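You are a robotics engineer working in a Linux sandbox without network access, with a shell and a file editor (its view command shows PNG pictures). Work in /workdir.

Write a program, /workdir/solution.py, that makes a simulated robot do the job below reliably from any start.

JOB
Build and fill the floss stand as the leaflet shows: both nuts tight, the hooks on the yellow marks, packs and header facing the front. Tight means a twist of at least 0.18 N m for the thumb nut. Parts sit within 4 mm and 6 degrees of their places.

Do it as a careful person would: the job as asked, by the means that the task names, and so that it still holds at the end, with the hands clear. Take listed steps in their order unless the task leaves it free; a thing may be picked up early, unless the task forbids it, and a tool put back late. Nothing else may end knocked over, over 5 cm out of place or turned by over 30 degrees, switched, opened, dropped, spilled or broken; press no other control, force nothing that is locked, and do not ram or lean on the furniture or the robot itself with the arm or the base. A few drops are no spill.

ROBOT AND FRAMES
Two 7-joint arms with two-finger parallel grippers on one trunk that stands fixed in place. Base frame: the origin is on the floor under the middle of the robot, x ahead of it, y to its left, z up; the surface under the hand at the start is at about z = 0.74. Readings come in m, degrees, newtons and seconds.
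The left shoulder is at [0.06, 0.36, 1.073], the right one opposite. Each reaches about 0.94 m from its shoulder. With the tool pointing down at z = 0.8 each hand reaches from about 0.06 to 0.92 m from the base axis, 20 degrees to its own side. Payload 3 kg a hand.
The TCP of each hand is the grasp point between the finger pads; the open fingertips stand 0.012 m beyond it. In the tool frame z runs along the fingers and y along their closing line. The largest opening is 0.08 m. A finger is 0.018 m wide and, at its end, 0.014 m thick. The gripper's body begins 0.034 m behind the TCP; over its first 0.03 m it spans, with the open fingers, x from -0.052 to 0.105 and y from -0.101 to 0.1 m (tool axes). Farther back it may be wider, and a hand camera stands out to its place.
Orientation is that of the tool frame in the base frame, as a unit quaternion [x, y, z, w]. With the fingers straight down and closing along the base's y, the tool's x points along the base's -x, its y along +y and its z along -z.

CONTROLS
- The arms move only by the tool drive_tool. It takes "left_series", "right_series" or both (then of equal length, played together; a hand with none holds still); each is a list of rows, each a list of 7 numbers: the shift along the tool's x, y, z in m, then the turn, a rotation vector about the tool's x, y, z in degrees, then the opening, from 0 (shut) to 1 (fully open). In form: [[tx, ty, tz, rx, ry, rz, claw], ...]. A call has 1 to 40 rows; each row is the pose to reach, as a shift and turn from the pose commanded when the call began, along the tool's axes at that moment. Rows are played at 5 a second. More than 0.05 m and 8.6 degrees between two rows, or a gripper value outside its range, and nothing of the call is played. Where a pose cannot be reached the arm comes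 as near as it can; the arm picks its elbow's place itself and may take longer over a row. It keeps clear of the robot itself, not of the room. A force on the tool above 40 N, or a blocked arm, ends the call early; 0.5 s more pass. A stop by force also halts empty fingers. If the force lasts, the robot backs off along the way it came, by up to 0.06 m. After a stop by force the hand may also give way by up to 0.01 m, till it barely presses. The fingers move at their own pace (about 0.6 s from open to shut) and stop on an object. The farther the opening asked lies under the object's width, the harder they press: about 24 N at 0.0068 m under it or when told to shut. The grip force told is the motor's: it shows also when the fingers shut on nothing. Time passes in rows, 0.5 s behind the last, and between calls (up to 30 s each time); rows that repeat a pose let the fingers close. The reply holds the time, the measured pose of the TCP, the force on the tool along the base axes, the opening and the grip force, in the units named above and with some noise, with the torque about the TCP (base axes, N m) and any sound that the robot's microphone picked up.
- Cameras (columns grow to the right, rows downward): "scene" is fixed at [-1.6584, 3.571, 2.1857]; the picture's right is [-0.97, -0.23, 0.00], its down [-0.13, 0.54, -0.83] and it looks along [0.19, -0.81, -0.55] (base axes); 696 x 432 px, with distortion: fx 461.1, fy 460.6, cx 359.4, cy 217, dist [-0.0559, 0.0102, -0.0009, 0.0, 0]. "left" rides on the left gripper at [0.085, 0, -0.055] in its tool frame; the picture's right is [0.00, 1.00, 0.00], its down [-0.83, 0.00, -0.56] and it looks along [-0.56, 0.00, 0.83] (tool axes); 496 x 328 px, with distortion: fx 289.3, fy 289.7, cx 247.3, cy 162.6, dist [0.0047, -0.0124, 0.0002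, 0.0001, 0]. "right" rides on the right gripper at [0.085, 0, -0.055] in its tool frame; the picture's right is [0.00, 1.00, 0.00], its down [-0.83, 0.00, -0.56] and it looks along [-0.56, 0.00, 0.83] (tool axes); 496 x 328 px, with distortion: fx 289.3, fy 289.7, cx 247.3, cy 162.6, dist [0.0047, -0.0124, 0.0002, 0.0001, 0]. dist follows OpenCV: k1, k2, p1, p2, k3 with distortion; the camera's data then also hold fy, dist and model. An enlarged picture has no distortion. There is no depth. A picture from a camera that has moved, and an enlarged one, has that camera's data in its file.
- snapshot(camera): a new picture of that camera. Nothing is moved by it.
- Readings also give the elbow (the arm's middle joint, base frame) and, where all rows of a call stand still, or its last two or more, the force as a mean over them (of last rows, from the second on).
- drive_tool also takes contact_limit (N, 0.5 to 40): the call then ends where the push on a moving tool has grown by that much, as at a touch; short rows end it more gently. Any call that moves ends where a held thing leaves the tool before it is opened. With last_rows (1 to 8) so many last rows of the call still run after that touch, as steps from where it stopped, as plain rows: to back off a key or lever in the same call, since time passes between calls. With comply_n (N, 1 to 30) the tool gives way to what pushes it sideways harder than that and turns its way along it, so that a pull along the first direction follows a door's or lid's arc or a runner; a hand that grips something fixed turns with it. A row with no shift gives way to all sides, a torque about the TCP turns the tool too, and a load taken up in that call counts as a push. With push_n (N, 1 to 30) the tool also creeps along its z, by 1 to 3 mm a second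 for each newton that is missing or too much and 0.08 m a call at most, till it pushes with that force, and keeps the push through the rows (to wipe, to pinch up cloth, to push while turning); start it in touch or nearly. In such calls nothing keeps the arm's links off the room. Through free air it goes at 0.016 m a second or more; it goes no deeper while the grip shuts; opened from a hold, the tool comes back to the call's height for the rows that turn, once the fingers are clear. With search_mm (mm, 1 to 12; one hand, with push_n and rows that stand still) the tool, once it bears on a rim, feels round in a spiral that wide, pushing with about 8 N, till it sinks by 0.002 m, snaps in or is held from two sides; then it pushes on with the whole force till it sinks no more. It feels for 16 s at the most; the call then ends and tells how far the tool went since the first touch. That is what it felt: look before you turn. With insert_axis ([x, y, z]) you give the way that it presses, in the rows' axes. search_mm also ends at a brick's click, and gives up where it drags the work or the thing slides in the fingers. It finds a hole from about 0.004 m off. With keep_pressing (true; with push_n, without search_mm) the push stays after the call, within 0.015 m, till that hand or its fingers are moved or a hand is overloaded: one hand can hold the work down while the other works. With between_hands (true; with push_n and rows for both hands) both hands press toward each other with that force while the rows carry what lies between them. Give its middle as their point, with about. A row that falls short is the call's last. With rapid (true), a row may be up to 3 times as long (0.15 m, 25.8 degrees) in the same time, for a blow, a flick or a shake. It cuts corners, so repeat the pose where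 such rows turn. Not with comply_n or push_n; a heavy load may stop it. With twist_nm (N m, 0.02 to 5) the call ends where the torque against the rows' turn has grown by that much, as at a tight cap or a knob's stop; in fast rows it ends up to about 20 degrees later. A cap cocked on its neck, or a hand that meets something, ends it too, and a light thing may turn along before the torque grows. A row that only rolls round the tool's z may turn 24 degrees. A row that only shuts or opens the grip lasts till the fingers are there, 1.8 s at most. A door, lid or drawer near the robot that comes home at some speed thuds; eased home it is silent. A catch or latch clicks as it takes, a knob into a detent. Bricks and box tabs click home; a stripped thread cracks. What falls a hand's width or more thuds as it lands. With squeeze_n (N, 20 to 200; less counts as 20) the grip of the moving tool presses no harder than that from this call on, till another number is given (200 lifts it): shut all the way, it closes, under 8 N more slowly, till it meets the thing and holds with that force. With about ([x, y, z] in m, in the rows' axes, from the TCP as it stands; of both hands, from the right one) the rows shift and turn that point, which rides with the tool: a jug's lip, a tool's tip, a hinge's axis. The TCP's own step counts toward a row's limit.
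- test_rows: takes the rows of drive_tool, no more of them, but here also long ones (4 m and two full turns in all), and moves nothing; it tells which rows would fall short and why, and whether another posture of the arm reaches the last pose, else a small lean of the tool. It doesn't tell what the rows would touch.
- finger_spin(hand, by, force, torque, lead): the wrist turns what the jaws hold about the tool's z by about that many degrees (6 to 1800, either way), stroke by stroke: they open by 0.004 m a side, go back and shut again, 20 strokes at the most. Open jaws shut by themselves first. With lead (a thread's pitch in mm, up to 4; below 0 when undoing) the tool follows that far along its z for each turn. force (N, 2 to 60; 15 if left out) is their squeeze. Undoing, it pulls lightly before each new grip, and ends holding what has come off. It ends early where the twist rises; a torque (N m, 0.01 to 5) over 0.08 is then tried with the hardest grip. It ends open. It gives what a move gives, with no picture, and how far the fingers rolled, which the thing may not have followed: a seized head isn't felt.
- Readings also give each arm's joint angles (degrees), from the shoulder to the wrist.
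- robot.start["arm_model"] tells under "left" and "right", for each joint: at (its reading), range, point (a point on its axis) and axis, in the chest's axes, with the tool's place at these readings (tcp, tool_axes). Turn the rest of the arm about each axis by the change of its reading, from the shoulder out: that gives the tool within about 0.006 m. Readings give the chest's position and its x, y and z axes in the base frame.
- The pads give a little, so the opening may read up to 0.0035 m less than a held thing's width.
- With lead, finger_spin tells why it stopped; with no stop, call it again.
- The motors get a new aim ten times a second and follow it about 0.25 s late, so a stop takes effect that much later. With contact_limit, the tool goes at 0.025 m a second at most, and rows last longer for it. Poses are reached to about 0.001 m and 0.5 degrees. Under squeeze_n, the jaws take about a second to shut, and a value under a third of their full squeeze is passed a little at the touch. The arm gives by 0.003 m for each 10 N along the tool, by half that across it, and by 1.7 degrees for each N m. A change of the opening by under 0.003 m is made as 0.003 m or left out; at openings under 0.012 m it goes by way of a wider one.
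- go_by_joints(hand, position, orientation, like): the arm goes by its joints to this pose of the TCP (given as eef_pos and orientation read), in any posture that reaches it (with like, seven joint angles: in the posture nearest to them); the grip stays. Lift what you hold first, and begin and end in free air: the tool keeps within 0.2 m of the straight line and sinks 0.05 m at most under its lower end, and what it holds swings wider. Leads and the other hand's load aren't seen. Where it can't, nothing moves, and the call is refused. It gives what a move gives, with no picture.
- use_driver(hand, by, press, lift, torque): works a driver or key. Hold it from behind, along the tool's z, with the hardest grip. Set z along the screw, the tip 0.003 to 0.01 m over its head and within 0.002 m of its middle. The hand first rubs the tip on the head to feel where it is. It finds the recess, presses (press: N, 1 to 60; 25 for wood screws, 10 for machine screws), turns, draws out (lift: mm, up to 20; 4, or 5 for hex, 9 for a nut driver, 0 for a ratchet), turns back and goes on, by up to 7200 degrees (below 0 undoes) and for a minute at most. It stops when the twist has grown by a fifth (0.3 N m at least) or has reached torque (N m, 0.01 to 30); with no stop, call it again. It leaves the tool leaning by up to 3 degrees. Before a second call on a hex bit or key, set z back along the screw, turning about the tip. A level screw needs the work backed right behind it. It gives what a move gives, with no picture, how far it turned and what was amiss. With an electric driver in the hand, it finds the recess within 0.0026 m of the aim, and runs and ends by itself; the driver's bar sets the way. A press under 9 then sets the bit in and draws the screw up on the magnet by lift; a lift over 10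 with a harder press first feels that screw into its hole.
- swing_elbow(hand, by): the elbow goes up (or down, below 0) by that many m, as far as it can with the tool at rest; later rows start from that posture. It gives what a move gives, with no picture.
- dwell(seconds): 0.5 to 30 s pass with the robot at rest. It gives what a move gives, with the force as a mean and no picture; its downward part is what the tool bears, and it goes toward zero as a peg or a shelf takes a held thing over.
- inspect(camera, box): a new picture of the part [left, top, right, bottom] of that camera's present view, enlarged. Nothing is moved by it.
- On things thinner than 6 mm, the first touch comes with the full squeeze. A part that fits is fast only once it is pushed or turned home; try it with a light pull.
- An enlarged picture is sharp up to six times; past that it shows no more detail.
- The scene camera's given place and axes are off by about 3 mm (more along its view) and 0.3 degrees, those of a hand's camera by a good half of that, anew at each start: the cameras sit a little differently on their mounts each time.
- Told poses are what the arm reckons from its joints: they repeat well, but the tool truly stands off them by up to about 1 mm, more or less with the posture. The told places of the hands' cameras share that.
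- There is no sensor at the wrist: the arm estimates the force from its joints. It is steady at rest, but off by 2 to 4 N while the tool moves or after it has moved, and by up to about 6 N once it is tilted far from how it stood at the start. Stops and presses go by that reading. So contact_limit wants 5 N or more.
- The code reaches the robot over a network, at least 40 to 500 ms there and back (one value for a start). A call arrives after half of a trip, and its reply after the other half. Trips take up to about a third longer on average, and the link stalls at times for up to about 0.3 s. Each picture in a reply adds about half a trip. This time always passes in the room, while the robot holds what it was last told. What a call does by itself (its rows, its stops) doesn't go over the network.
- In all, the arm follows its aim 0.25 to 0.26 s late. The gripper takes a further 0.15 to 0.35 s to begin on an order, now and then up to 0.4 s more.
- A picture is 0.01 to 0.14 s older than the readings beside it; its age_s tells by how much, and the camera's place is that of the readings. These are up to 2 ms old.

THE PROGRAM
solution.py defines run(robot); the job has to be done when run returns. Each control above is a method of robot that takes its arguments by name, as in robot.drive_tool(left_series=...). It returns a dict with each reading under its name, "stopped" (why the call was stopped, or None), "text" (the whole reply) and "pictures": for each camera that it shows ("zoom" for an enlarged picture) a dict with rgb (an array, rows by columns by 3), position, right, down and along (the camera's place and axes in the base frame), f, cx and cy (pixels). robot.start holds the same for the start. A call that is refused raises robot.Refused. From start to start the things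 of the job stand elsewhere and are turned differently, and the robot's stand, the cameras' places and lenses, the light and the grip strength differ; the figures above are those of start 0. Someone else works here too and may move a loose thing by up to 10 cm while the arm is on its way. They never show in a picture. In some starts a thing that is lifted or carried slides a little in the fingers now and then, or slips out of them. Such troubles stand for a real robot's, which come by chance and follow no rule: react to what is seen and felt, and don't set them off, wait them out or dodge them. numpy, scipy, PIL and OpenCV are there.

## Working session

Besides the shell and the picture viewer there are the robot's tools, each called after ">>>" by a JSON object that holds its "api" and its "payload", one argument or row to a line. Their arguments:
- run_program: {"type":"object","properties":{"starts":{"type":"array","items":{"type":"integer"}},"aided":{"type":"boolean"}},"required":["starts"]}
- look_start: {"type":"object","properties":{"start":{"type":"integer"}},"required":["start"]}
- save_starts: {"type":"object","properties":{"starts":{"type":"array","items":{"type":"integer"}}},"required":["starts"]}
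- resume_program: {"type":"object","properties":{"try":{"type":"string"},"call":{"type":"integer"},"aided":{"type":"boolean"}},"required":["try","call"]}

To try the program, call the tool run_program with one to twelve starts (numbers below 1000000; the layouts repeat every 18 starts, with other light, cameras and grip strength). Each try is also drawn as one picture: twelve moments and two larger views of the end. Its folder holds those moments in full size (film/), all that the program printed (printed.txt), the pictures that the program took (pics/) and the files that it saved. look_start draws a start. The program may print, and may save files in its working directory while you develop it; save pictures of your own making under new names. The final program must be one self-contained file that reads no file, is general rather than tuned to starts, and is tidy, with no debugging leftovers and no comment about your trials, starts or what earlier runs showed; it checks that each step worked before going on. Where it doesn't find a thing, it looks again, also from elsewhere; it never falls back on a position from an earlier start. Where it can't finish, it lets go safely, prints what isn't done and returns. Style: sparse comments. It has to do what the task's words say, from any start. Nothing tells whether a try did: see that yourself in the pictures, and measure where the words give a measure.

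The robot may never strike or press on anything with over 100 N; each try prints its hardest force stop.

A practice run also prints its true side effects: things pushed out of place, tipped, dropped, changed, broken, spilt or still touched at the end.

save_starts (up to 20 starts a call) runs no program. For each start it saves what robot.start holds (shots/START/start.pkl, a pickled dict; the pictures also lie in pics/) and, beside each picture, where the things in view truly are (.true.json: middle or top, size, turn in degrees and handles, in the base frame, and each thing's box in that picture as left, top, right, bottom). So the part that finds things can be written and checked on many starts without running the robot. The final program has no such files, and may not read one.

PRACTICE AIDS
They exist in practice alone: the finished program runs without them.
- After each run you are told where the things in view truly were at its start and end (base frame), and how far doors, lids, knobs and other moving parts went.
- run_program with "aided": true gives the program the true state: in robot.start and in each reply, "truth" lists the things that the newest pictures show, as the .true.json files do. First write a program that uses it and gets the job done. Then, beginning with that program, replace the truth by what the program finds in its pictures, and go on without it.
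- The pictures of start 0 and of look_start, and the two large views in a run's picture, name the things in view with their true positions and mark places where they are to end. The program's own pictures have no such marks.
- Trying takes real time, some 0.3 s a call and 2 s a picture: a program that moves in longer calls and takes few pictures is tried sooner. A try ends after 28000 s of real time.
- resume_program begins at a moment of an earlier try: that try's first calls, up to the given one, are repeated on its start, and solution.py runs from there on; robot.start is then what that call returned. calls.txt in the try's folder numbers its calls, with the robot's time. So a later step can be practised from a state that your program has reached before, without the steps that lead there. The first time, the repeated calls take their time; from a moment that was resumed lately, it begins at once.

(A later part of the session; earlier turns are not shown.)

```bash
cd /workdir && cat job.py
```

```text
YAWS = np.arange(-48, 49, 4)
FLAT = (4, 4, 0, 0, 0, 3)
MIDDLE = np.array([0.6, 0, TABLE_Z])
NUT_TORQUE = 0.25
ATTEMPTS = 16
AWKWARD = 10.5  # the cost of a hold from which on a part is slid to a better place first
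Hold = namedtuple("Hold", "cost hand grasp")
Relay = namedtuple("Relay", "grasp T")


class Seat:
    """Where a part goes: its way in on the frame, and the spots (things with points) that it is lined up with."""

    def __init__(self, frame, way, spots, field, force, press=4, sag=0, threaded=False):
        self.frame, self.local, self.spots, self.field = frame, np.array(way), spots, field
        self.force, self.press, self.sag, self.threaded = force, press, sag, threaded

    @property
    def way(self):
        return self.frame.T @ self.local

    @property
    def goal(self):
        return self.way[-1] @ turn("y", -self.sag)

    def miss(self, part, T):
        """How far (mm at its middle, degrees) a pose of the part is from its place."""
        middle = pose(part.shape.ball[0])
        return min((apart(T @ twin @ middle, self.goal @ middle) for twin in part.kind.twins), key=sum)

    def way_out(self, part):
        """Poses that free the part where it is caught on the way in, else none."""
        way = self.way
        for k in range(len(way) - 1, 0, -1):
            points = np.linspace(way[k, :3, 3], way[k - 1, :3, 3], 30)[:-3]
            point = min(points, key=lambda point: np.linalg.norm(point - part.at()))
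            if np.linalg.norm(point - part.at()) < 6 * MM and part.T[:3, 2] @ way[k, :3, 2] > 0.96:
                return [pose(T[:3, 3] - point) @ part.T for T in way[k - 1::-1]]
        return []


def cheapest(holds):
    return min(holds, key=lambda hold: hold.cost, default=Hold(np.inf, None, None))


def near(T, poses):
    return any((apart(T, other) < (10, 12)).all() for other in poses)


def span(part):
    """The width (mm) of a picture that shows the whole part."""
    return 3.4 * part.shape.ball[1] / MM


class Sight:
    """What is known of the things on the table, and the looks that keep it true."""

    def __init__(self, robot):
        self.table, self.things = Thing("table", TABLE, pose((0.52, 0, TABLE_Z))), []
        self.hands = self.left, self.right = [Hand(robot, side, self.table, self.things) for side in ("left", "right")]
        self.left.other, self.right.other = self.right, self.left

    def add(self, thing):
        self.things.append(thing)
        return thing

    def around(self, *things):
        return [(t.shape, t.T) for t in self.things if t not in things]

    def nearer(self, point):
        return self.left if point[1] > 0 else self.right

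    def spot(self, hand, outlook, wanted):
        """Poses of upright things, each given by name, shape, ranges of x and y, turns and number."""
        found = {}
        for x, y, z in ((0, 0, 0), (0, 70, 30), (0, -70, 30), (70, 0, 0), (-60, 0, 0)):
            hand.visit(shift(x, y, z) @ outlook)
            view = hand.photo()
            for name, shape, xs, ys, yaws, count in wanted:
                if name not in found:
                    fits = [fit(shape, T, [view], FLAT) for score, T in search(shape, view, TABLE_Z, xs, ys, yaws, count) if score > 0.2]
                    if sum(quality > 0.4 for _, quality in fits) == count:
                        found[name] = [T for T, _ in fits]
            missing = [name for name, *_ in wanted if name not in found]
            if not missing:
                return [T for name, *_ in wanted for T in found[name]]
        raise Trouble("not found: " + ", ".join(missing))

    def survey(self):
        left, right = self.hands
        outlooks = [pose((0.555, 0.28 * hand.sign, 1.135)) @ aim() for hand in self.hands]
        for hand, outlook in zip(self.hands, outlooks):
            hand.open(FULL_OPENING)
            hand.travel(outlook)
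            hand.calibrate()
        block, rail, *nuts = self.spot(left, outlooks[0], [
            ("post block", POST_BLOCK, (.7, 1.02), (0, .42), YAWS, 1),
            ("hook holder", HOOK_HOLDER, (.52, .85), (.15, .47), YAWS, 1),
            ("nuts", NUT, (.55, 1.05), (.1, .56), [0], 2)])
        rack, slot = self.spot(right, outlooks[1], [
            ("pack holder", PACK_HOLDER, (.52, .86), (-.47, -.17), YAWS, 1),
            ("header", Shape().add(HEADER_HOLDER).add(HEADER, HEADER_SLOT), (.66, 1.02), (-.47, -.07), YAWS, 1)])
        self.posts = self.fill(Thing("post block", POST_BLOCK, block), [POST_KIND] * 2, POST_SLOTS)
        self.hooks = self.fill(Thing("hook holder", HOOK_HOLDER, rail), [HOOK_KIND] * 3, HOOK_SLOTS)
        self.header, = self.fill(Thing("header holder", HEADER_HOLDER, slot), [HEADER_KIND], [HEADER_SLOT])
        self.nuts = [self.add(Part(NUT_KIND, T)) for T in sorted(nuts, key=lambda T: np.linalg.norm(T[:3, 3] - left.shoulder))]
        with suppress(Trouble):
            self.add(Thing("leaflet", LEAFLET, *self.spot(right, outlooks[1], [("leaflet", LEAFLET, (.8, 1.1), (-.25, .25), YAWS / 2, 1)])))
        rack = Thing("pack holder", PACK_HOLDER, rack)
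        view, = right.views(rack.at(z=60), 340, heading(rack.T), 18, 0.3)
        slots = max(permutations(PACK_SLOTS), key=lambda slots: sum(
            view.tint(kind.shape, rack.T @ slot) for kind, slot in zip(PACK_KINDS, slots)))
        self.packs = self.fill(rack, PACK_KINDS, slots)
        base, bar = self.spot(right, pose((0.52, -0.03, 1.12)) @ aim(0, -5), [
            ("base", BASE, (.66, .87), (-.1, .1), YAWS / 2, 1),
            ("bar", BAR, (.5, .72), (-.22, .2), YAWS / 2, 1)])
        self.base, self.bar = self.add(Thing("base", BASE, base)), self.add(Part(BAR_KIND, bar))
        self.refine(self.table, [right.photo()], (12, 0, 0, 0, 0, 1))

    def fill(self, holder, kinds, slots):
        self.add(holder)
        return [self.add(Part(kind, holder.T @ slot, holder)) for kind, slot in zip(kinds, slots)]

    def refine(self, thing, views, sigma, frame=None, least=0.5):
        T, quality = fit(thing.shape, thing.T, views, sigma, frame, self.around(thing))
        if quality >= least:
            thing.T = T
        return quality >= least

    def track(self, hand, thing):
        """Finds a holder or the base anew, as it may have been moved."""
        x, y, _ = thing.at()
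        for yaw, pitch in ((0, 0), (-25, 15), (25, 15)):
            view, = hand.views(thing.middle(), None, hand.bearing(thing.at()) + yaw, pitch, 0.42)
            for _, T in search(thing.shape, view, TABLE_Z, both(0.13, x), both(0.13, y), heading(thing.T) + YAWS / 2, 3):
                T, quality = fit(thing.shape, T, [view], FLAT)
                if quality > 0.6 and view.tint(thing.shape, T) > 0.4:
                    thing.T = T
                    return
        raise Trouble(f"the {thing.name} is not to be found")

    def glance(self, part):
        """Tells whether the part is still about where it was seen, and measures it anew."""
        hand, holder, point = self.nearer(part.middle()), part.holder, part.middle()
        if not holder or part.parent is not holder:
            return self.refine(part, hand.views(point, span(part) + 80, hand.bearing(point), 0, 0.26), FLAT, pose(point))
        for _ in range(2):
            views = hand.views(part.middle(), 330, heading(holder.T), 18, 0.28)
            if self.refine(holder, views, FLAT):
                return self.refine(part, views, (1, 2.5, .5, .6, 1.2, 1.5), least=0.4)
            self.track(hand, holder)
        return False

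    def rank(self, part, poses, views, homes):
        """The poses fitted to the pictures, with their scores, the best first. Only at its homes may a part be in something."""
        shape, others, ranked = part.shape, self.around(), []
        for T in poses:
            T, quality = fit(shape, T, views, (4, 4, 5, 8, 8, 5), pose(apply(T, shape.ball[0])), others)
            gap = min(clearance(shape, [T], others)[0], apply(T, shape.dots)[:, 2].min() - TABLE_Z) * (not near(T, homes))
            ranked.append((np.sqrt(quality * likeness(shape, T, views, others)) / (1 + (gap / (10 * MM)) ** 4), T))
        return sorted(ranked, key=lambda item: -item[0])

    def stereo(self, point, field, yaw, pitch, distance):
        hand = self.nearer(point)
        views = hand.views(point, field, hand.bearing(point) + yaw, pitch, distance, both(260 * distance))
        for view in views:
            view.ignore([*self.around(), (TABLE, self.table.T)])
        return views

    def seek(self, part, seat):
        """Finds a part that fell or was moved, however it lies, in ever wider circles."""
        if part in self.things:
            self.things.remove(part)
        kind, shape, last = part.kind, part.shape, part.middle()
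        homes = [*seat.way[1:], *([part.holder.T @ part.slot] if part.holder else [])]
        grid = np.array([*product(range(-160, 161, 5), range(-160, 161, 5), (1, 14, 28))]) * MM
        ring = [(0.16 * np.cos(a), 0.16 * np.sin(a), 0, -10) for a in np.radians([180, 90, -90, 0, 135, -135, 45, -45])]
        for x, y, yaw, pitch in ((0, 0, 0, -10), (0, 0, 45, 10), (0, 0, -45, 10), *ring):
            point = np.r_[np.clip(last[:2] + (x, y), (0.58, -0.5), (0.9, 0.5)), TABLE_Z]
            with suppress(Trouble):
                views = self.stereo(point + 0.03 * UP, 500, yaw, pitch, 0.38)
                poses = [shape.laid(R, point) for R in kind.lies]
                ranked = self.rank(part, hunt(shape, poses, views, grid, 20) + homes, views, homes)
                ranked = sorted(((score * 0.8 ** part.missed(T), T) for score, T in ranked), key=lambda item: -item[0])
                for _ in range(2):
                    if not ranked or ranked[0][0] < 0.3:
                        break
                    middle = apply(ranked[0][1], shape.ball[0])
                    alike = [np.linalg.norm(apply(T, shape.ball[0]) - middle) < shape.ball[1] for _, T in ranked]
                    poses = [T for (_, T), close in zip(ranked, alike) if close][:8]
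                    score, T = self.rank(part, poses, self.stereo(middle, span(part) + 30, yaw, pitch + 10, 0.27), homes)[0]
                    if score > 0.45:
                        if seat.threaded:
                            T = T @ turn("z", np.degrees(np.arctan2(T[2, 1], T[2, 0])))
                        height = apply(T, shape.dots)[:, 2].min() - TABLE_Z
                        part.attach(None, pose(-height * UP) @ T if height < 4 * MM and not near(T, homes) else T)
                        return self.add(part)
                    ranked = [item for item, close in zip(ranked, alike) if not close]
        part.misses.clear()
        raise Trouble(f"the {part.name} is not to be found")

    def register(self, view, point, part, target=None):
        """Shifts the view's camera so that the stand, and most of all the target, appear where they are taken to be."""
        stand = Shape()
        for thing in self.things:
            if thing is not part and thing.root() is self.base:
                stand.add(thing.shape, thing.T)
        seen, quality = fit(stand, np.eye(4), [view], (3, 3, 3, .1, .1, .1), pose(point), [(part.shape, part.T)])
        view.T = inv(seen) @ view.T
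        if target:
            seen, _ = fit(target.shape, target.T, [view], (.7, .7, .7, 0, 0, 0), pose(point), self.around(target), wide=False)
            view.T = target.T @ inv(seen) @ view.T
        return quality > 0.4

    def observe(self, hand, seat, whim):
        """Pictures of the held part at its seat from two sides; none if the stand is not in its place."""
        eye, part, views = hand.other, hand.held, []
        spots = [(target, target.at(*point)) for target, point in seat.spots]
        subjects = [(thing, thing.dots(point, seat.field * MM / 2)) for target, point in spots for thing in (target, part)]
        for vantage in eye.vantages(np.mean([point for _, point in spots], axis=0), subjects, whim):
            eye.visit(vantage)
            for target, point in spots:
                views.append(eye.photo(point, seat.field))
                if not self.register(views[-1], point, part, target):
                    return []
        return views

    def confirm(self, part, seat, eye=None):
        """Tells whether the part sits in its place on the stand."""
        point, field = apply(seat.goal, part.shape.ball[0]), span(part) + 70
        for yaw in (0, 30, -30):
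            view, = [eye.photo(point, field)] if eye and not yaw else self.nearer(point).views(point, field, yaw, 30, 0.34)
            if self.register(view, point, part):
                frame = pose(point, view.T[:3, :3])
                T, quality = fit(part.shape, seat.goal, [view], (3, 3, 0.5, 2, 2, 2), frame, self.around(part))
                if quality > 0.4 and (seat.miss(part, T) < ((1.8, 20) if seat.threaded else (3.5, 5.5))).all():
                    part.attach(seat.frame, seat.goal)
                    return True
        return False


class Job(Sight):
    def __init__(self, robot):
        super().__init__(robot)
        self.robot, self.random = robot, np.random.default_rng(0)

    def steps(self):
        """The leaflet's steps: each part with its seat."""
        base, bar, posts, hooks = self.base, self.bar, self.posts, self.hooks
        steps = [(post, Seat(base, [shift(0, y, z) for z in (60, 8)], [(base, (0, y, 58))], 140, 10))
                 for post, y in zip(posts, both(125))]
        steps += [(bar, Seat(base, [shift(z=189), shift(z=148)], [(post, (0, 0, 172)) for post in posts], 140, 10))]
        steps += [(nut, Seat(bar, [shift(0, y, z) for z in (41, 20)], [(post, (0, 0, 172))], 100, 5, -2, threaded=True))
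                  for nut, post, y in zip(self.nuts, posts[::-1], (125, -125))]
        steps += [(hook, Seat(bar, [shift(0, y, 52), shift(0, y, 20)], [(bar, (-20, y, 35))], 170, 6, sag=DROOP))
                  for hook, y in zip(hooks, (-75, 0, 75))]
        hanging = turn("y", DROOP) @ shift(z=4) @ turn("y", -6.8) @ shift(z=-104)
        wire = [shift(*point) @ hanging for point in (WIRE_TIP - (13, 0, 0), WIRE_TIP, WIRE_BEND, (-44, 0, WIRE_Z), (-44, 0, WIRE_Z - 2))]
        steps += [(pack, Seat(hook, wire, [(hook, (-70, 0, -10))], 170, 5, 0))
                  for pack, hook in sorted(zip(self.packs, hooks[::-1]), key=lambda pair: abs(pair[0].at()[1]))]
        return steps + [(self.header, Seat(bar, [shift(z=49.5), shift(z=23.5)], [(bar, (0, 0, 45))], 220, 25))]

    def way_up(self, part, seat, lean=np.eye(4)):
        """The poses that get a gripped part clear of where it rests."""
        T = part.T @ lean
        return seat.way_out(part) or [pose((T[:3, 2] if T[2, 2] > 0.94 else UP) * part.kind.lift * MM) @ T]

    def picks(self, part, seat, grasps):
        """All ways to get hold of the part."""
        if part.parent in self.hands:
            return [Hold(0, part.parent, Grasp(inv(part.local), part.parent.thickness))]
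        ends = {id(g.lean): [self.way_up(part, seat, g.lean)[-1], part.T @ g.lean] for g in grasps}
< truncated lines 275-317 >
...they meet."""
        kind, pairs = part.kind, []
        for giver in {hold.hand for hold in picks}:
            orbits = kind.grasps[::len(kind.twins)]
            costs = self.seatings(giver.other, part, seat, orbits).min(1)
            seatings = self.varied([Hold(cost + g.flaw, giver.other, g) for cost, g in zip(costs, orbits) if cost < np.inf], 200 // len(kind.twins))
            seatings = [hold._replace(grasp=hold.grasp._replace(T=twin @ hold.grasp.T)) for hold in seatings for twin in kind.twins]
            for pick in self.varied([hold for hold in picks if hold.hand is giver], 25):
                fingers = hand_shape(round(pick.grasp.thickness), PLAY)
                for thickness in {hold.grasp.thickness for hold in seatings}:
                    some = [hold for hold in seatings if hold.grasp.thickness == thickness]
                    tools = np.array([hold.grasp.T for hold in some])
                    gaps = np.min([clearance(hand_shape(round(thickness), PLAY), tools @ shift(z=-a), [(fingers, pick.grasp.T @ shift(z=-b))])
                                   for a, b in ((0, 0), (25, 0), (0, 25))], axis=0)
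                    pairs += [(pick.cost + hold.cost + 6 * np.exp(-gap / (4 * MM)), pick, hold) for hold, gap in zip(some, gaps) if gap > 2 * MM]
        spots = self.random.uniform((0.45, -0.05, 0.98), (0.62, 0.05, 1.12), (1500, 3))
        meetings = np.array([*map(pose, spots, Rotation.random(len(spots), random_state=self.random).as_matrix())]) @ pose(-part.shape.ball[0])
        best = None
        for cost, pick, hold in sorted(pairs, key=lambda pair: pair[0])[:15]:
            good = np.ones(len(meetings), bool)
            for _, hand, grasp in (pick, hold):
                z = (meetings @ grasp.T)[:, :3, 2]
                good &= (z[:, 0] > -0.2) & (hand.sign * z[:, 1] < -0.2) & (z[:, 2] < 0.2)
            if good.any() and cost < most:
                poses = meetings[good][:60]
                costs = cost + sum(hand.effort(part, [grasp] * len(poses), poses[:, None]) for _, hand, grasp in (pick, hold))
                eye = np.tile((hold.grasp.T @ shift(z=-50) @ MOUNT)[:3, 3], (len(part.shape.dots), 1))
                costs += 8 * hand_shape(round(pick.grasp.thickness)).hides(pick.grasp.T, part.shape.dots, eye).mean()
                if costs.min() < most:
                    most, best = costs.min(), (pick, Relay(hold.grasp, poses[costs.argmin()]))
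        return best

    def reach(self, hand, part, grasp):
        """Brings the open fingers round the part, guided by the hand's own camera."""
        hand.thickness = grasp.thickness
        hand.open(grasp.thickness + PLAY + 2 * apart(grasp.lean @ grasp.T, grasp.T)[0])
        hand.visit(part.T @ grasp.lean @ grasp.T @ shift(z=-50))
        point = (part.T @ grasp.T)[:3, 3]
        point += unit(part.middle() - point) * min(np.linalg.norm(part.middle() - point), 20 * MM)
        sigma = (2.5, 2.5, 2.5, 1.5, 1.5, 1.5) if part.parent in self.hands else (2, 2, .4, .5, .5, 1.2)
        edge_on = part.kind.card and abs(part.T[2, 0]) > 0.9
        if not edge_on and not self.refine(part, [hand.photo(point, np.clip(span(part), 80, 190))], sigma, pose(point), 0.35):
            raise Trouble(f"the {part.name} is not where it was")
        goal = part.T @ grasp.lean @ grasp.T
        hand.go(goal @ shift(z=-32))
        if hand.feel(goal, step=0.005, force=10):
            raise Trouble(f"the fingers met something at the {part.name}")
        hand.settle(goal)

    def grip(self, hand, part, grasp):
        self.reach(hand, part, grasp)
        hand.open(0)
        if not -2.5 < hand.width - grasp.thickness < 1.5:
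            raise Trouble(f"the {part.name} was not gripped")
        part.attach(hand, hand.T @ inv(grasp.T))

    def take(self, hand, part, grasp, seat):
        hand.other.park()
        part.misses.append(part.middle())
        self.grip(hand, part, grasp)
        if hand.feel(*(T @ grasp.T for T in self.way_up(part, seat)), force=30, step=0.005):
            hand.release(part.T)
            raise Trouble(f"the {part.name} is stuck")
        part.misses.clear()

    def hand_over(self, giver, relay):
        part, taker = giver.held, giver.other
        taker.park()
        giver.travel(relay.T @ inv(part.local))
        self.grip(taker, part, relay.grasp)
        giver.release()
        giver.park()

    def places(self, part, rest, margin, middle):
        """Free poses of the part on the table, the nearest to the middle first."""
        points = sorted((np.array([x, y, TABLE_Z]) for x in np.arange(0.58, 0.86, 0.02) for y in np.arange(-0.44, 0.45, 0.02)),
                        key=lambda point: np.linalg.norm(point - middle))
        turns = [turn("z", yaw) @ rest @ twin for twin in part.kind.twins[:4] for yaw in range(0, 360, 30)]
        poses = np.array([part.shape.laid(R, point) for point in points[:150:3] for R in turns])
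        return poses[clearance(part.shape, poses, self.around(part)) > margin]

    def layings(self, hand, part, grasp, poses):
        """For each of the poses, the cost of putting the part down there."""
        return hand.effort(part, [grasp] * len(poses), np.stack([shift(z=15) @ poses, poses], 1)) if len(poses) else np.zeros(0)

    def lay_down(self, hand, side=0.0):
        """Puts the held part on a free spot in the middle of the table, or toward one side."""
        part, middle = hand.held, MIDDLE + (0, 0.06 * side, 0)
        for rest, margin in product([*part.kind.rests, np.eye(4)], (35 * MM, 10 * MM)):
            poses = self.places(part, rest, margin, middle)[:300]
            costs = self.layings(hand, part, Grasp(inv(part.local), hand.thickness), poses)
            costs += 20 * np.linalg.norm(poses[:, :3, 3] - middle, axis=1)
            if costs.min(initial=np.inf) < 12:
                goal = poses[costs.argmin()]
                hand.other.park()
                hand.travel(raised(goal, 15) @ inv(part.local))
                hand.feel(raised(goal, -1.5) @ inv(part.local), force=6)
                return hand.release(goal)
        raise Trouble(f"there is no room to put the {part.name} down")

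    def rays(self, part):
        """Straight ways to slide a fallen part along, and how much nearer each station is to a good place.

        For a card that is over the table's edge, where its faces can be gripped; for other parts, the open table."""
        centre, edge = part.at(*part.kind.humps[0][0]), self.table.at()[0]
        front = centre[0] - apply(part.T, part.shape.dots)[:, 0].min()
        nearest = edge + (max(14 * MM, front - 30 * MM) if part.kind.card else front + 20 * MM)

        def gaps(shifts):
            poses = np.array([*map(pose, shifts.reshape(-1, 3))]) @ raised(part.T, 4)
            return clearance(part.shape, poses, self.around(part)).reshape(shifts.shape[:-1])

        x, y = np.meshgrid(nearest + np.arange(45) * 0.01, np.arange(-60, 61) * 0.01, indexing="ij")
        room = gaps(np.dstack([x - centre[0], y - centre[1], 0 * x]))
        toll = np.float32(1 + 30 * (room < 2 * MM) + 3 * np.exp(-room.clip(0) / 0.01))
        good = (x == nearest) & (room > 0.015) if part.kind.card else (x < 0.68) & (room > 0.04)
        distance = np.where(good & (np.abs(y) < 0.58), 0, 1e4).astype(np.float32)
        for _ in range(200):
            distance = np.minimum(distance, cv2.erode(distance, cv2.getStructuringElement(cv2.MORPH_CROSS, (3, 3))) + toll)
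        angles = np.radians(np.arange(0, 360, 15))
        shifts = np.c_[np.cos(angles), np.sin(angles), 0 * angles][:, None] * np.arange(22)[:, None] * 0.015
        shifts[:, 1:, :2] = np.clip(centre[:2] + shifts[:, 1:, :2], (nearest, -0.6), (nearest + 0.44, 0.6)) - centre[:2]
        room = gaps(shifts)
        nodes = np.rint((centre + shifts - (nearest, -0.6, 0)) / 0.01).astype(int)
        left = distance[nodes[..., 0].clip(0, 44), nodes[..., 1].clip(0, 120)]
        return shifts, (left[0, 0] - left - 0.15 * np.arange(22)) * np.cumprod(room > min(room[0, 0], 3 * MM) - 1.5 * MM, axis=1)

    def slide(self, part):
        """Draws a fallen part toward a better place with the fingertips; tells whether there was a way."""
        shifts, gains = self.rays(part)
        tops = [part.at(*point) + UP * radius * MM for point, radius in part.kind.humps]
        tools = np.array([pose(top) @ aim(yaw, pitch) @ shift(-7 * np.sign(pitch), 0, -12)
                          for top in tops for pitch in (0, 20, -20, -35, -50) for yaw in range(0, 360, 30)])
        flaws = 5 * (1 + tools[:, 2, 2]) + 40 * np.linalg.norm(tools[:, :3, 3] - tops[0], axis=1)
        fingers, options = hand_shape(DRAG_OPENING), []
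        for hand in self.hands:
            starts = np.minimum(*(hand.leeway(poses, fingers, (part, hand.other)) for poses in (tools, shift(z=8) @ tools @ shift(z=-35))))
            usable = [k for k in np.argsort(flaws + 4 * self.random.random(len(tools))) if starts[k] > MM and tools[k, 2, 3] < TABLE_Z + 0.055]
            for k, ray in product(usable[:20], np.argsort(-gains.max(1))[:5]):
                count = gains[ray].argmax() + 1
                gaps = np.minimum.accumulate(hand.leeway([pose(s) @ tools[k] for s in shifts[ray, :count]], fingers, (part, hand.other)))
                options += [(gains[ray, n] - flaws[k] - 4 * np.exp(-gaps[n] / (4 * MM)), hand, tools[k], shifts[ray, 1:n + 1])
                            for n in range(count) if gaps[n] > MM and gains[ray, n] > 0]
        if options:
            _, hand, tool, way = max(options, key=lambda option: option[0])
            hand.other.park()
            part.misses.append(part.middle())
            hand.drag(tool, way)
            part.T = pose(way[-1]) @ part.T
            self.things.remove(part)
        return bool(options)

    def line_up(self, hand, seat):
        """Carries the held part to the start of its way in; tells whether this hand can seat it."""
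        part = hand.held
        costs = self.seatings(hand, part, seat, [Grasp(inv(part.local), hand.thickness)])[0]
        if costs.min() == np.inf:
            return False
        part.local = part.local @ inv(part.kind.twins[costs.argmin()])
        hand.other.park()
        for whim in (0, 0.2, 0.5, 0.7):
            hand.travel(seat.way[0] @ inv(part.local))
            views = self.observe(hand, seat, whim)
            if not views:
                self.track(hand.other, self.base)
                hand.other.park()
            elif any(self.refine(part, views, doubt * np.array([3, 2, 3, .3, 2.5, .3]), hand.T, 0.38) for doubt in (1, 3)):
                if seat.threaded:
                    part.T = pose(part.at()) @ turn("z", heading(part.T))
                miss = apart(part.T, seat.way[0])
                hand.settle(seat.way[0] @ inv(part.local))
                if (miss < (6, 2.5)).all():
                    return True
        raise Trouble(f"the {part.name} could not be lined up")

    def insert(self, hand, seat):
        part = hand.held
        *way, goal = seat.way
        tools = [T @ inv(part.local) for T in (*way, raised(goal, -seat.press))]
        for depth in (3, 5.5, 8):
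            hand.go(pose(unit(way[0][:3, 3] - seat.way[1, :3, 3]) * -depth * MM) @ tools[0], step=0.004)
        touched = hand.feel(*tools[1:], force=seat.force, step=0.002 if seat.threaded else 0.004)
        if touched and apart(part.T, goal)[0] > (9 if seat.threaded else 4.5):
            hand.go(*(T @ inv(part.local) for T in self.way_up(part, seat)), step=0.005)
            raise Trouble(f"the {part.name} did not go in")
        if seat.threaded:
            self.tighten(hand, part, seat)
        else:
            hand.release(seat.goal)

    def tighten(self, hand, nut, seat):
        nut.attach(None, seat.goal)
        nut.tight = False
        for _ in range(5):
            stopped = hand.read(self.robot.finger_spin(hand=hand.side, by=1800, force=15, torque=NUT_TORQUE, lead=1.0))
            if stopped:
                nut.tight = "rose to the torque" in stopped
                break
        hand.opening = hand.width
        hand.go(raised(hand.T, 40))

    def advance(self, part, seat, lost):
        """Takes the part one stage toward its seat; tells whether it is in place."""
        if part.parent not in self.hands:
            if lost or part not in self.things or not self.glance(part):
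                self.seek(part, seat)
            if seat.threaded and seat.way_out(part):
                _, hand, grasp = cheapest(self.picks(part, seat, part.kind.usual[:len(part.kind.twins)]))
                hand.other.park()
                self.reach(hand, part, grasp)
                self.tighten(hand, part, seat)
                return part.tight and self.confirm(part, seat)
            if (seat.miss(part, part.T) < (8, 8)).all() and self.confirm(part, seat):
                return True
        (cost, hand, grasp), relay = self.plan(part, seat)
        if not part.parent and cost > AWKWARD - 3 * part.missed(part.T) and self.slide(part):
            return False
        if not hand:
            raise Trouble(f"the {part.name} cannot be reached")
        if not hand.held:
            self.take(hand, part, grasp, seat)
        if relay:
            self.hand_over(hand, relay)
            hand = hand.other
        if not self.line_up(hand, seat):
            self.lay_down(hand, np.sign(seat.goal[1, 3]))
            return False
        self.insert(hand, seat)
        if seat.threaded and not part.tight or not self.confirm(part, seat, hand.other):
            raise Trouble(f"the {part.name} does not sit right")
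        return True

    def install(self, part, seat, lost=False):
        for _ in range(ATTEMPTS):
            try:
                if self.advance(part, seat, lost):
                    return
                lost = False
            except (Trouble, self.robot.Refused) as trouble:
                print(f"Trying again: {trouble}")
                lost = not part.holder or part.parent is not part.holder
                self.free_hands()
        raise Trouble(f"the {part.name} could not be put in place")

    def free_hands(self):
        for hand in self.hands:
            with suppress(Trouble, self.robot.Refused):
                if not hand.held:
                    hand.withdraw()

    def finish(self):
        for hand in self.hands:
            with suppress(Trouble, self.robot.Refused):
                if hand.held:
                    self.lay_down(hand)
            with suppress(Trouble, self.robot.Refused):
                hand.park()


def run(robot):
    job, left = Job(robot), None
    try:
        job.survey()
        left = job.steps()
        for part, seat in left[:]:
            job.install(part, seat)
            left.pop(0)
        print("The stand is built and filled.")
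    except (Trouble, robot.Refused) as trouble:
        print(f"Stopped: {trouble}. Not done: " + (", ".join(part.name for part, _ in left) if left else "the whole job"))
    job.finish()
```

```bash
cd /workdir && sed -n 268,322p job.py; echo -------; cat parts.py
```

```text
        return seat.way_out(part) or [pose((T[:3, 2] if T[2, 2] > 0.94 else UP) * part.kind.lift * MM) @ T]

    def picks(self, part, seat, grasps):
        """All ways to get hold of the part."""
        if part.parent in self.hands:
            return [Hold(0, part.parent, Grasp(inv(part.local), part.parent.thickness))]
        ends = {id(g.lean): [self.way_up(part, seat, g.lean)[-1], part.T @ g.lean] for g in grasps}
        ways = np.array([ends[id(g.lean)] for g in grasps])
        whim = 2 * part.missed(part.T)
        return [Hold(cost + grasp.flaw + whim * self.random.random(), hand, grasp) for hand in self.hands
                for cost, grasp in zip(hand.effort(part, grasps, ways), grasps) if cost < np.inf]

    def seatings(self, hand, part, seat, grasps):
        """For each grasp and each of the part's twins, the cost of putting it in its seat."""
        grasps = [grasp._replace(T=twin @ grasp.T) for grasp in grasps for twin in part.kind.twins]
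        costs = np.full(len(grasps), np.inf)
        fit_for = [k for k, g in enumerate(grasps) if not seat.threaded or g.T[2, 2] < -0.995 and g.T[2, 3] > 14.5 * MM]
        if fit_for:
            costs[fit_for] = hand.effort(part, [grasps[k] for k in fit_for], seat.way)
        return costs.reshape(-1, len(part.kind.twins))

    def varied(self, holds, count):
        return sorted(holds, key=lambda hold: hold.cost + 4 * self.random.random())[:count]

    def plan(self, part, seat):
        """The hold to take the part by, and how the other hand takes it over if it has to."""
        for grasps in (part.kind.usual, part.kind.grasps):
            picks = self.picks(part, seat, grasps)
            cost, direct = self.best_pick(picks, 150, lambda hand, some: self.seatings(hand, part, seat, some).min(1))
            if cost < 12:
                return direct, None
            if picks and seat.threaded and part.T[2, 2] > 0.95:
                return cheapest(picks), None
        relay = self.relay(part, seat, picks, cost - 4)
        if relay or direct.hand:
            return relay or (direct, None)
        poses = self.places(part, part.kind.rests[0], 35 * MM, MIDDLE)[:12]
        _, turning = self.best_pick(picks, 60, lambda hand, some: [self.layings(hand, part, g, poses).min(initial=50) for g in some])
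        return turning, None

    def best_pick(self, picks, count, sequel):
        """The pick that costs least together with its sequel, and that cost."""
        options = [(np.inf, cheapest([]))]
        for hand in {hold.hand for hold in picks}:
            own = self.varied([hold for hold in picks if hold.hand is hand], count)
            options += [(hold.cost + cost, hold) for hold, cost in zip(own, sequel(hand, [hold.grasp for hold in own]))]
        return min(options, key=lambda option: option[0])

    def relay(self, part, seat, picks, most):
        """The best hold from which the other hand can take the part for its seat, and where they meet."""
        kind, pairs = part.kind, []
        for giver in {hold.hand for hold in picks}:
            orbits = kind.grasps[::len(kind.twins)]
            costs = self.seatings(giver.other, part, seat, orbits).min(1)
            seatings = self.varied([Hold(cost + g.flaw, giver.other, g) for cost, g in zip(costs, orbits) if cost < np.inf], 200 // len(kind.twins))
-------


# The parts, in mm. In place on the stand, x runs to the back, y to the left and z up.

def base_shape():
    s = Shape().box((-105, 25), both(150), (0, 7.8)).rect((-99, -73.5), both(100.2), 7.8)
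    for y in both(125):
        s.box(both(12), both(12, y), (7.8, 48)).rect(both(7.8), both(7.8, y), 48)
    s.paint("green", (-96, -76), np.linspace(-95, 95, 7), 8)
    return s.paint("pale", (-65, -30), np.linspace(-130, 130, 5), 8).paint("pale", -86, (-110, 110), 8)


def post_shape(foot=0):
    s = Shape().box(both(7.5), both(7.5), (foot, 140))
    return s.rod((0, 0, 140), (0, 0, 169.5), 2.93).solid(both(2), both(2), (140, 171))


def bar_shape():
    s = Shape().box(both(8), both(140), (0, 20))
    for y in both(125):
        s.rect(both(3.6), both(3.6, y), 20)
    for y in (-75, 0, 75):
        s.rect(both(8), y - 12, (0, 20)).rect(both(8), y + 12, (0, 20)).paint("yellow", (-4, 4), (y - 7, y + 7), 20)
    for y in both(37.5):
        s.box((-4.8, -2.9), both(6, y), (20, 38), False).box((2.9, 4.8), both(6, y), (20, 38), False)
    return s.paint("green", (-4, 4), (-135, -112, -95, -55, -20, 20, 55, 95, 112, 135), 20)


def nut_shape():
    s = Shape().drum(13.8, (5, 16)).drum(7.5, (0, 5))
    s.loop([[3.4 * np.cos(a), 3.4 * np.sin(a), 16] for a in np.arange(8) * np.pi / 4])
    return s.paint("dark", (-7, 0, 7), (-7, 0, 7), 16).paint("dark", both(7), both(7), 4.9).paint("pale", (-28, 0, 28), (-24, 24), 10).paint("pale", (-28, 28), 0, 10)


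def hook_shape():
    s = Shape().box((-10.5, -7.5), both(12), (2, 25), False).box((-10.5, 10.5), both(12), (0, 2), False)
    for sign in (-1, 1):
        s.solid(sorted((8.5 * sign, 10.5 * sign)), both(12), (-20, 0.5)).rect(10.5 * sign, both(12), (-20, 2))
        for y in both(12):
            s.line((8.5 * sign, y, 0), (8.5 * sign, y, -16))
    s.rod((-14, 0, WIRE_Z), WIRE_BEND, 2).rod(WIRE_BEND, WIRE_TIP, 2)
    return s.line(WIRE_TIP - [0.5, 1.5, 0], WIRE_TIP - [0.5, -1.5, 0])


def pack_shape(colour):
    s = Shape().solid(both(0.4), both(28), (0, 112)).solid((-14.5, 0), both(22), (19, 70))
    for x in both(0.4):
        s.rect(x, both(28), (0, 112)).rect(x, both(8), (96, 104))
    s.paint(colour, -0.5, (-22, -14, 14, 22), (96, 102, 108)).paint(colour, -14.6, (-12, 12), (32, 58))
    return s.paint("pale", 0.5, both(24), (10, 60, 106)).paint("dark", 0.5, np.linspace(-14, 14, 15), 20)


def header_shape():
    s = Shape().box(both(1.25), both(90), (0, 80))
    return s.paint("green", -1.3, np.linspace(-85, 85, 7), (36, 75))


def holder_shape(x, y, height):
    s = Shape().box(x, both(y), (0, height))
    s.paint("dark", x[0], np.linspace(5 - y, y - 5, 7), height / 2).paint("dark", x[0] + 5, (5 - y, y - 5), height)
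    return s.paint("pale", x[0] - 10, np.linspace(-y, y, 5), 0).paint("pale", x[0] + 15, both(y + 14), 0)


def leaflet_shape():
    s = Shape().solid((0, 130), both(210), (0, 297)).rect(0, both(210), (0, 297)).rect(0, both(200), (6, 92))
    s.rect(0, (-178, -20), (9, 77)).rect(0, (-151, -47), (12, 25)).paint("green", 0, (-52, -80, -120, -146), 18)
    s.paint("dark", 0, (-33, -166), 65).paint("pale", 0, (-192, -8, 30, 180), (20, 60))
    return Shape().add(s, shift(z=3) @ turn("y", 30))


def pad_shape(width):
    """The edges of the finger pads that the hand's own camera sees well."""
    s = Shape()
    for sign in (-1, 1):
        y = sign * (width / 2 + np.array([0, 1, 7, 8, 8.37, 9.33]))
        s.line((8.97, y[5], -3.8), (8.97, y[5], 9)).line((-7.5, y[4], -5.48), (8, y[4], -5.48))
        s.line((-8.53, y[1], -5.48), (-8.53, y[2], -5.48)).line((8.97, y[1], -5.48), (8.97, y[2], -5.48))
        s.line((5.89, y[1], 12), (5.89, y[3], 12)).line((-8.53, y[0], -4.3), (-8.53, y[0], 0.5))
    return s


@lru_cache
def hand_shape(width, play=0):
    """The hand, its fingers filling all that they sweep as they open by play."""
    s = Shape().box(both(21), both(101), (-60, -34)).box(both(29), both(101), (-105, -60)).box((-52, -20), both(18), (-90, -50))
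    s.box((68, 108), both(16), (-90, -48)).box((20, 80), both(8), (-105, -68)).box(both(55), both(55), (-270, -105))
    for sign in (-1, 1):
        y = sign * (width / 2 + np.array([0, 5, 14 + play / 2, 26 + play / 2]))
        s.box(both(9), sorted(y[[0, 2]]), (-8, 12)).box(both(12), sorted(y[[1, 3]]), (-34, -8))
    return s


Grasp = namedtuple("Grasp", "T thickness flaw lean", defaults=(0, np.eye(4)))


class Kind:
    """A sort of part: the best grasps, all places to pinch it, how it may lie and the turns that leave it the same.

    To slide it, the fingertips are put on one of its humps (a point and a radius); the first is at its centre of mass."""

    def __init__(self, name, shape, usual, pinches, rests, humps, symmetry=1, lift=30):
        self.name, self.shape, self.pinches, self.rests, self.humps, self.lift = name, shape, pinches, rests, humps, lift
        self.card = max(thickness for _, _, thickness, _ in pinches) < 3
        self.twins = [turn("z", 360 * k / symmetry) for k in range(symmetry)]
        self.usual = [grasp._replace(T=twin @ grasp.T) for grasp in usual for twin in self.twins]

    @cached_property
    def lies(self):
        """Turns that it may have after a fall: its rests, also propped up at one end."""
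        radius = self.shape.ball[1] / MM
        yaws = np.linspace(0, 360, int(np.clip(radius * 0.75, 12, 72)), endpoint=False)
        tilts = [np.eye(4), *(turn(axis, angle) for axis in "xy" for angle in both(15))]
        return [turn("z", yaw) @ tilt @ rest for rest in self.rests for yaw in yaws for tilt in tilts]

    @cached_property
    def grasps(self):
        grasps = list(self.usual)
        for point, axis, thickness, flaw in self.pinches:
            frame = shift(*point) @ dict(x=turn("z", 90), y=np.eye(4), z=turn("x", 90))[axis]
            for back in (0, 4, 8, 12):
                poses = np.array([frame @ turn("YZ", [a, b]) @ shift(z=-back) for a in range(0, 360, 10) for b in (0, 180)])
                shut, wide = (clearance(hand_shape(thickness + more), poses, [(self.shape, np.eye(4))]) for more in (1, PLAY))
                grasps += [Grasp(twin @ T, thickness, 1 + flaw + back / 6)
                           for T in poses[(shut > 0.1 * MM) & (wide > 2.5 * MM)] for twin in self.twins]
        return grasps


TABLE_Z = 0.74
PLAY = 16  # how much wider than a part the fingers open
WIRE_Z, DROOP = -12.0, 2.2
WIRE_BEND, WIRE_TIP = np.array([-74.5, 0, WIRE_Z]), np.array([-86.7, 0, -7.5])
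BASE, POST, BAR, NUT, HOOK, HEADER = base_shape(), post_shape(), bar_shape(), nut_shape(), hook_shape(), header_shape()
LEAFLET = leaflet_shape()
POST_BLOCK = holder_shape(both(30), 60, 36).paint("dark", (-20, 20), (-52, 0, 52), 36)
HOOK_HOLDER = holder_shape((-42, 18), 95, 12).box(both(7.5), both(90), (12, 40)).paint("dark", 0, (-84, -31, 31, 84), 38)
PACK_HOLDER = holder_shape(both(30), 117.5, 20)
HEADER_HOLDER = holder_shape(both(25), 102.5, 20)
POST_SLOTS = [shift(0, y, 6) for y in (-33, 33)]
HOOK_SLOTS = [shift(0, y, 40.6) @ turn("y", -4) for y in (-62, 0, 62)]
PACK_SLOTS = [shift(-4.3, y, 4) @ turn("y", -1) for y in (-80, 0, 80)]
HEADER_SLOT = shift(0, 0, 4)
TABLE = Shape().solid((0, 750), both(695), (-740, -6)).line((0, -695, 0), (0, 695, 0))
FOREARM = Shape().box((-35, 260), both(110), (-58, 70)).box((-58, -35), both(100), both(35)).box((260, 440), both(70), (-60, 110))

POST_KIND = Kind("post", POST,
                 [Grasp(shift(z=127) @ aim(0, pitch), 15, flaw) for pitch, flaw in ((40, 0), (30, .3), (48, .5))],
                 [((0, 0, z), "y", 15, flaw) for z, flaw in ((125, 0), (100, 0), (60, 0), (25, 1))],
                 [turn("y", 90), np.eye(4)], [((0, 0, z), 7.5) for z in (72, 30, 120)], symmetry=4, lift=45)
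BAR_KIND = Kind("bar", BAR,
                [Grasp(shift(z=18) @ aim(90, pitch), 16, flaw) for pitch, flaw in ((8, 0), (0, .3), (18, .5))],
                [((0, y, 10), axis, thickness, y / 60) for y in (0, 70) for axis, thickness in (("x", 16), ("z", 20))],
                [np.eye(4), turn("y", 90)], [((0, y, 10), 10) for y in (0, -90, 90)], symmetry=2, lift=45)
NUT_KIND = Kind("nut", NUT,
                [Grasp(shift(z=17.5) @ aim(), 27)]
                + [Grasp(shift(z=17.5) @ turn("ZY", [swing, -tilt]) @ aim(yaw) @ shift(z=-tilt / 7), 27, tilt / 20)
                   for tilt in (12, 20, *range(26, 44, 2)) for swing in (0, 10, 20) for yaw in (0, 180)],
                [((0, 0, 10.5), "y", 27.3, 0)], [np.eye(4), turn("y", 90), turn("y", 180)], [((0, 0, 8), 8)], symmetry=12)
HOOK_KIND = Kind("hook", HOOK,
                 [Grasp(shift(-9, 0, 19) @ aim(yaw, pitch), 3, abs(pitch - 18) / 20) for pitch in (18, 22, 14, 6) for yaw in (-90, 90)],
                 [((-9, 0, 16), "x", 3, 0), ((0, 0, -6), "y", 24, 1),
                  *(((x, 0, WIRE_Z), axis, 4, 1) for x in (-32, -58) for axis in "yz")],
                 [turn("YX", [0, 90]), turn("YX", [0, -90]), turn("y", -5), turn("y", 90), turn("y", 203)], [((0, 0, -4), 12)], lift=35)
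PACK_COLOURS = ("green", "blue", "pink")  # from left to right, as on the leaflet
PACK_KINDS = [Kind(f"{colour} pack", pack_shape(colour),
                   [Grasp(shift(0, -19 * side, 113) @ aim(90 * side, pitch), 1, abs(pitch - 15) / 20) for pitch in (15, 8, 25) for side in (1, -1)],
                   [((0, y, z), "x", 1, 0.5) for y in both(21) for z in (104, 84, 8)],
                   [turn("y", 90), turn("y", -90)], [((-7, 0, 45), 7.5)]) for colour in PACK_COLOURS]
HEADER_KIND = Kind("header", HEADER,
                   [Grasp(shift(0, y, 76) @ aim(yaw, pitch), 2.5, lean / 4 + abs(y) / 100 + abs(pitch - 15) / 30, turn("y", -lean))
                    for lean in (0, 3, 5, 7, 9, 11, 13, 16) for y in (0, -25, -50, 25) for pitch in (15, 8, 25) for yaw in (90, -90)],
                   [((0, y, z), "x", 2.5, 0) for y, z in ((0, 72), (0, 8), *product((-82, 82), (8, 40, 72)))],
                   [turn("y", 90), turn("y", -90)], [((0, y, z), 1.3) for y, z in ((0, 40), *product((-40, 40, -76, 76), (14, 40, 66)))])
```

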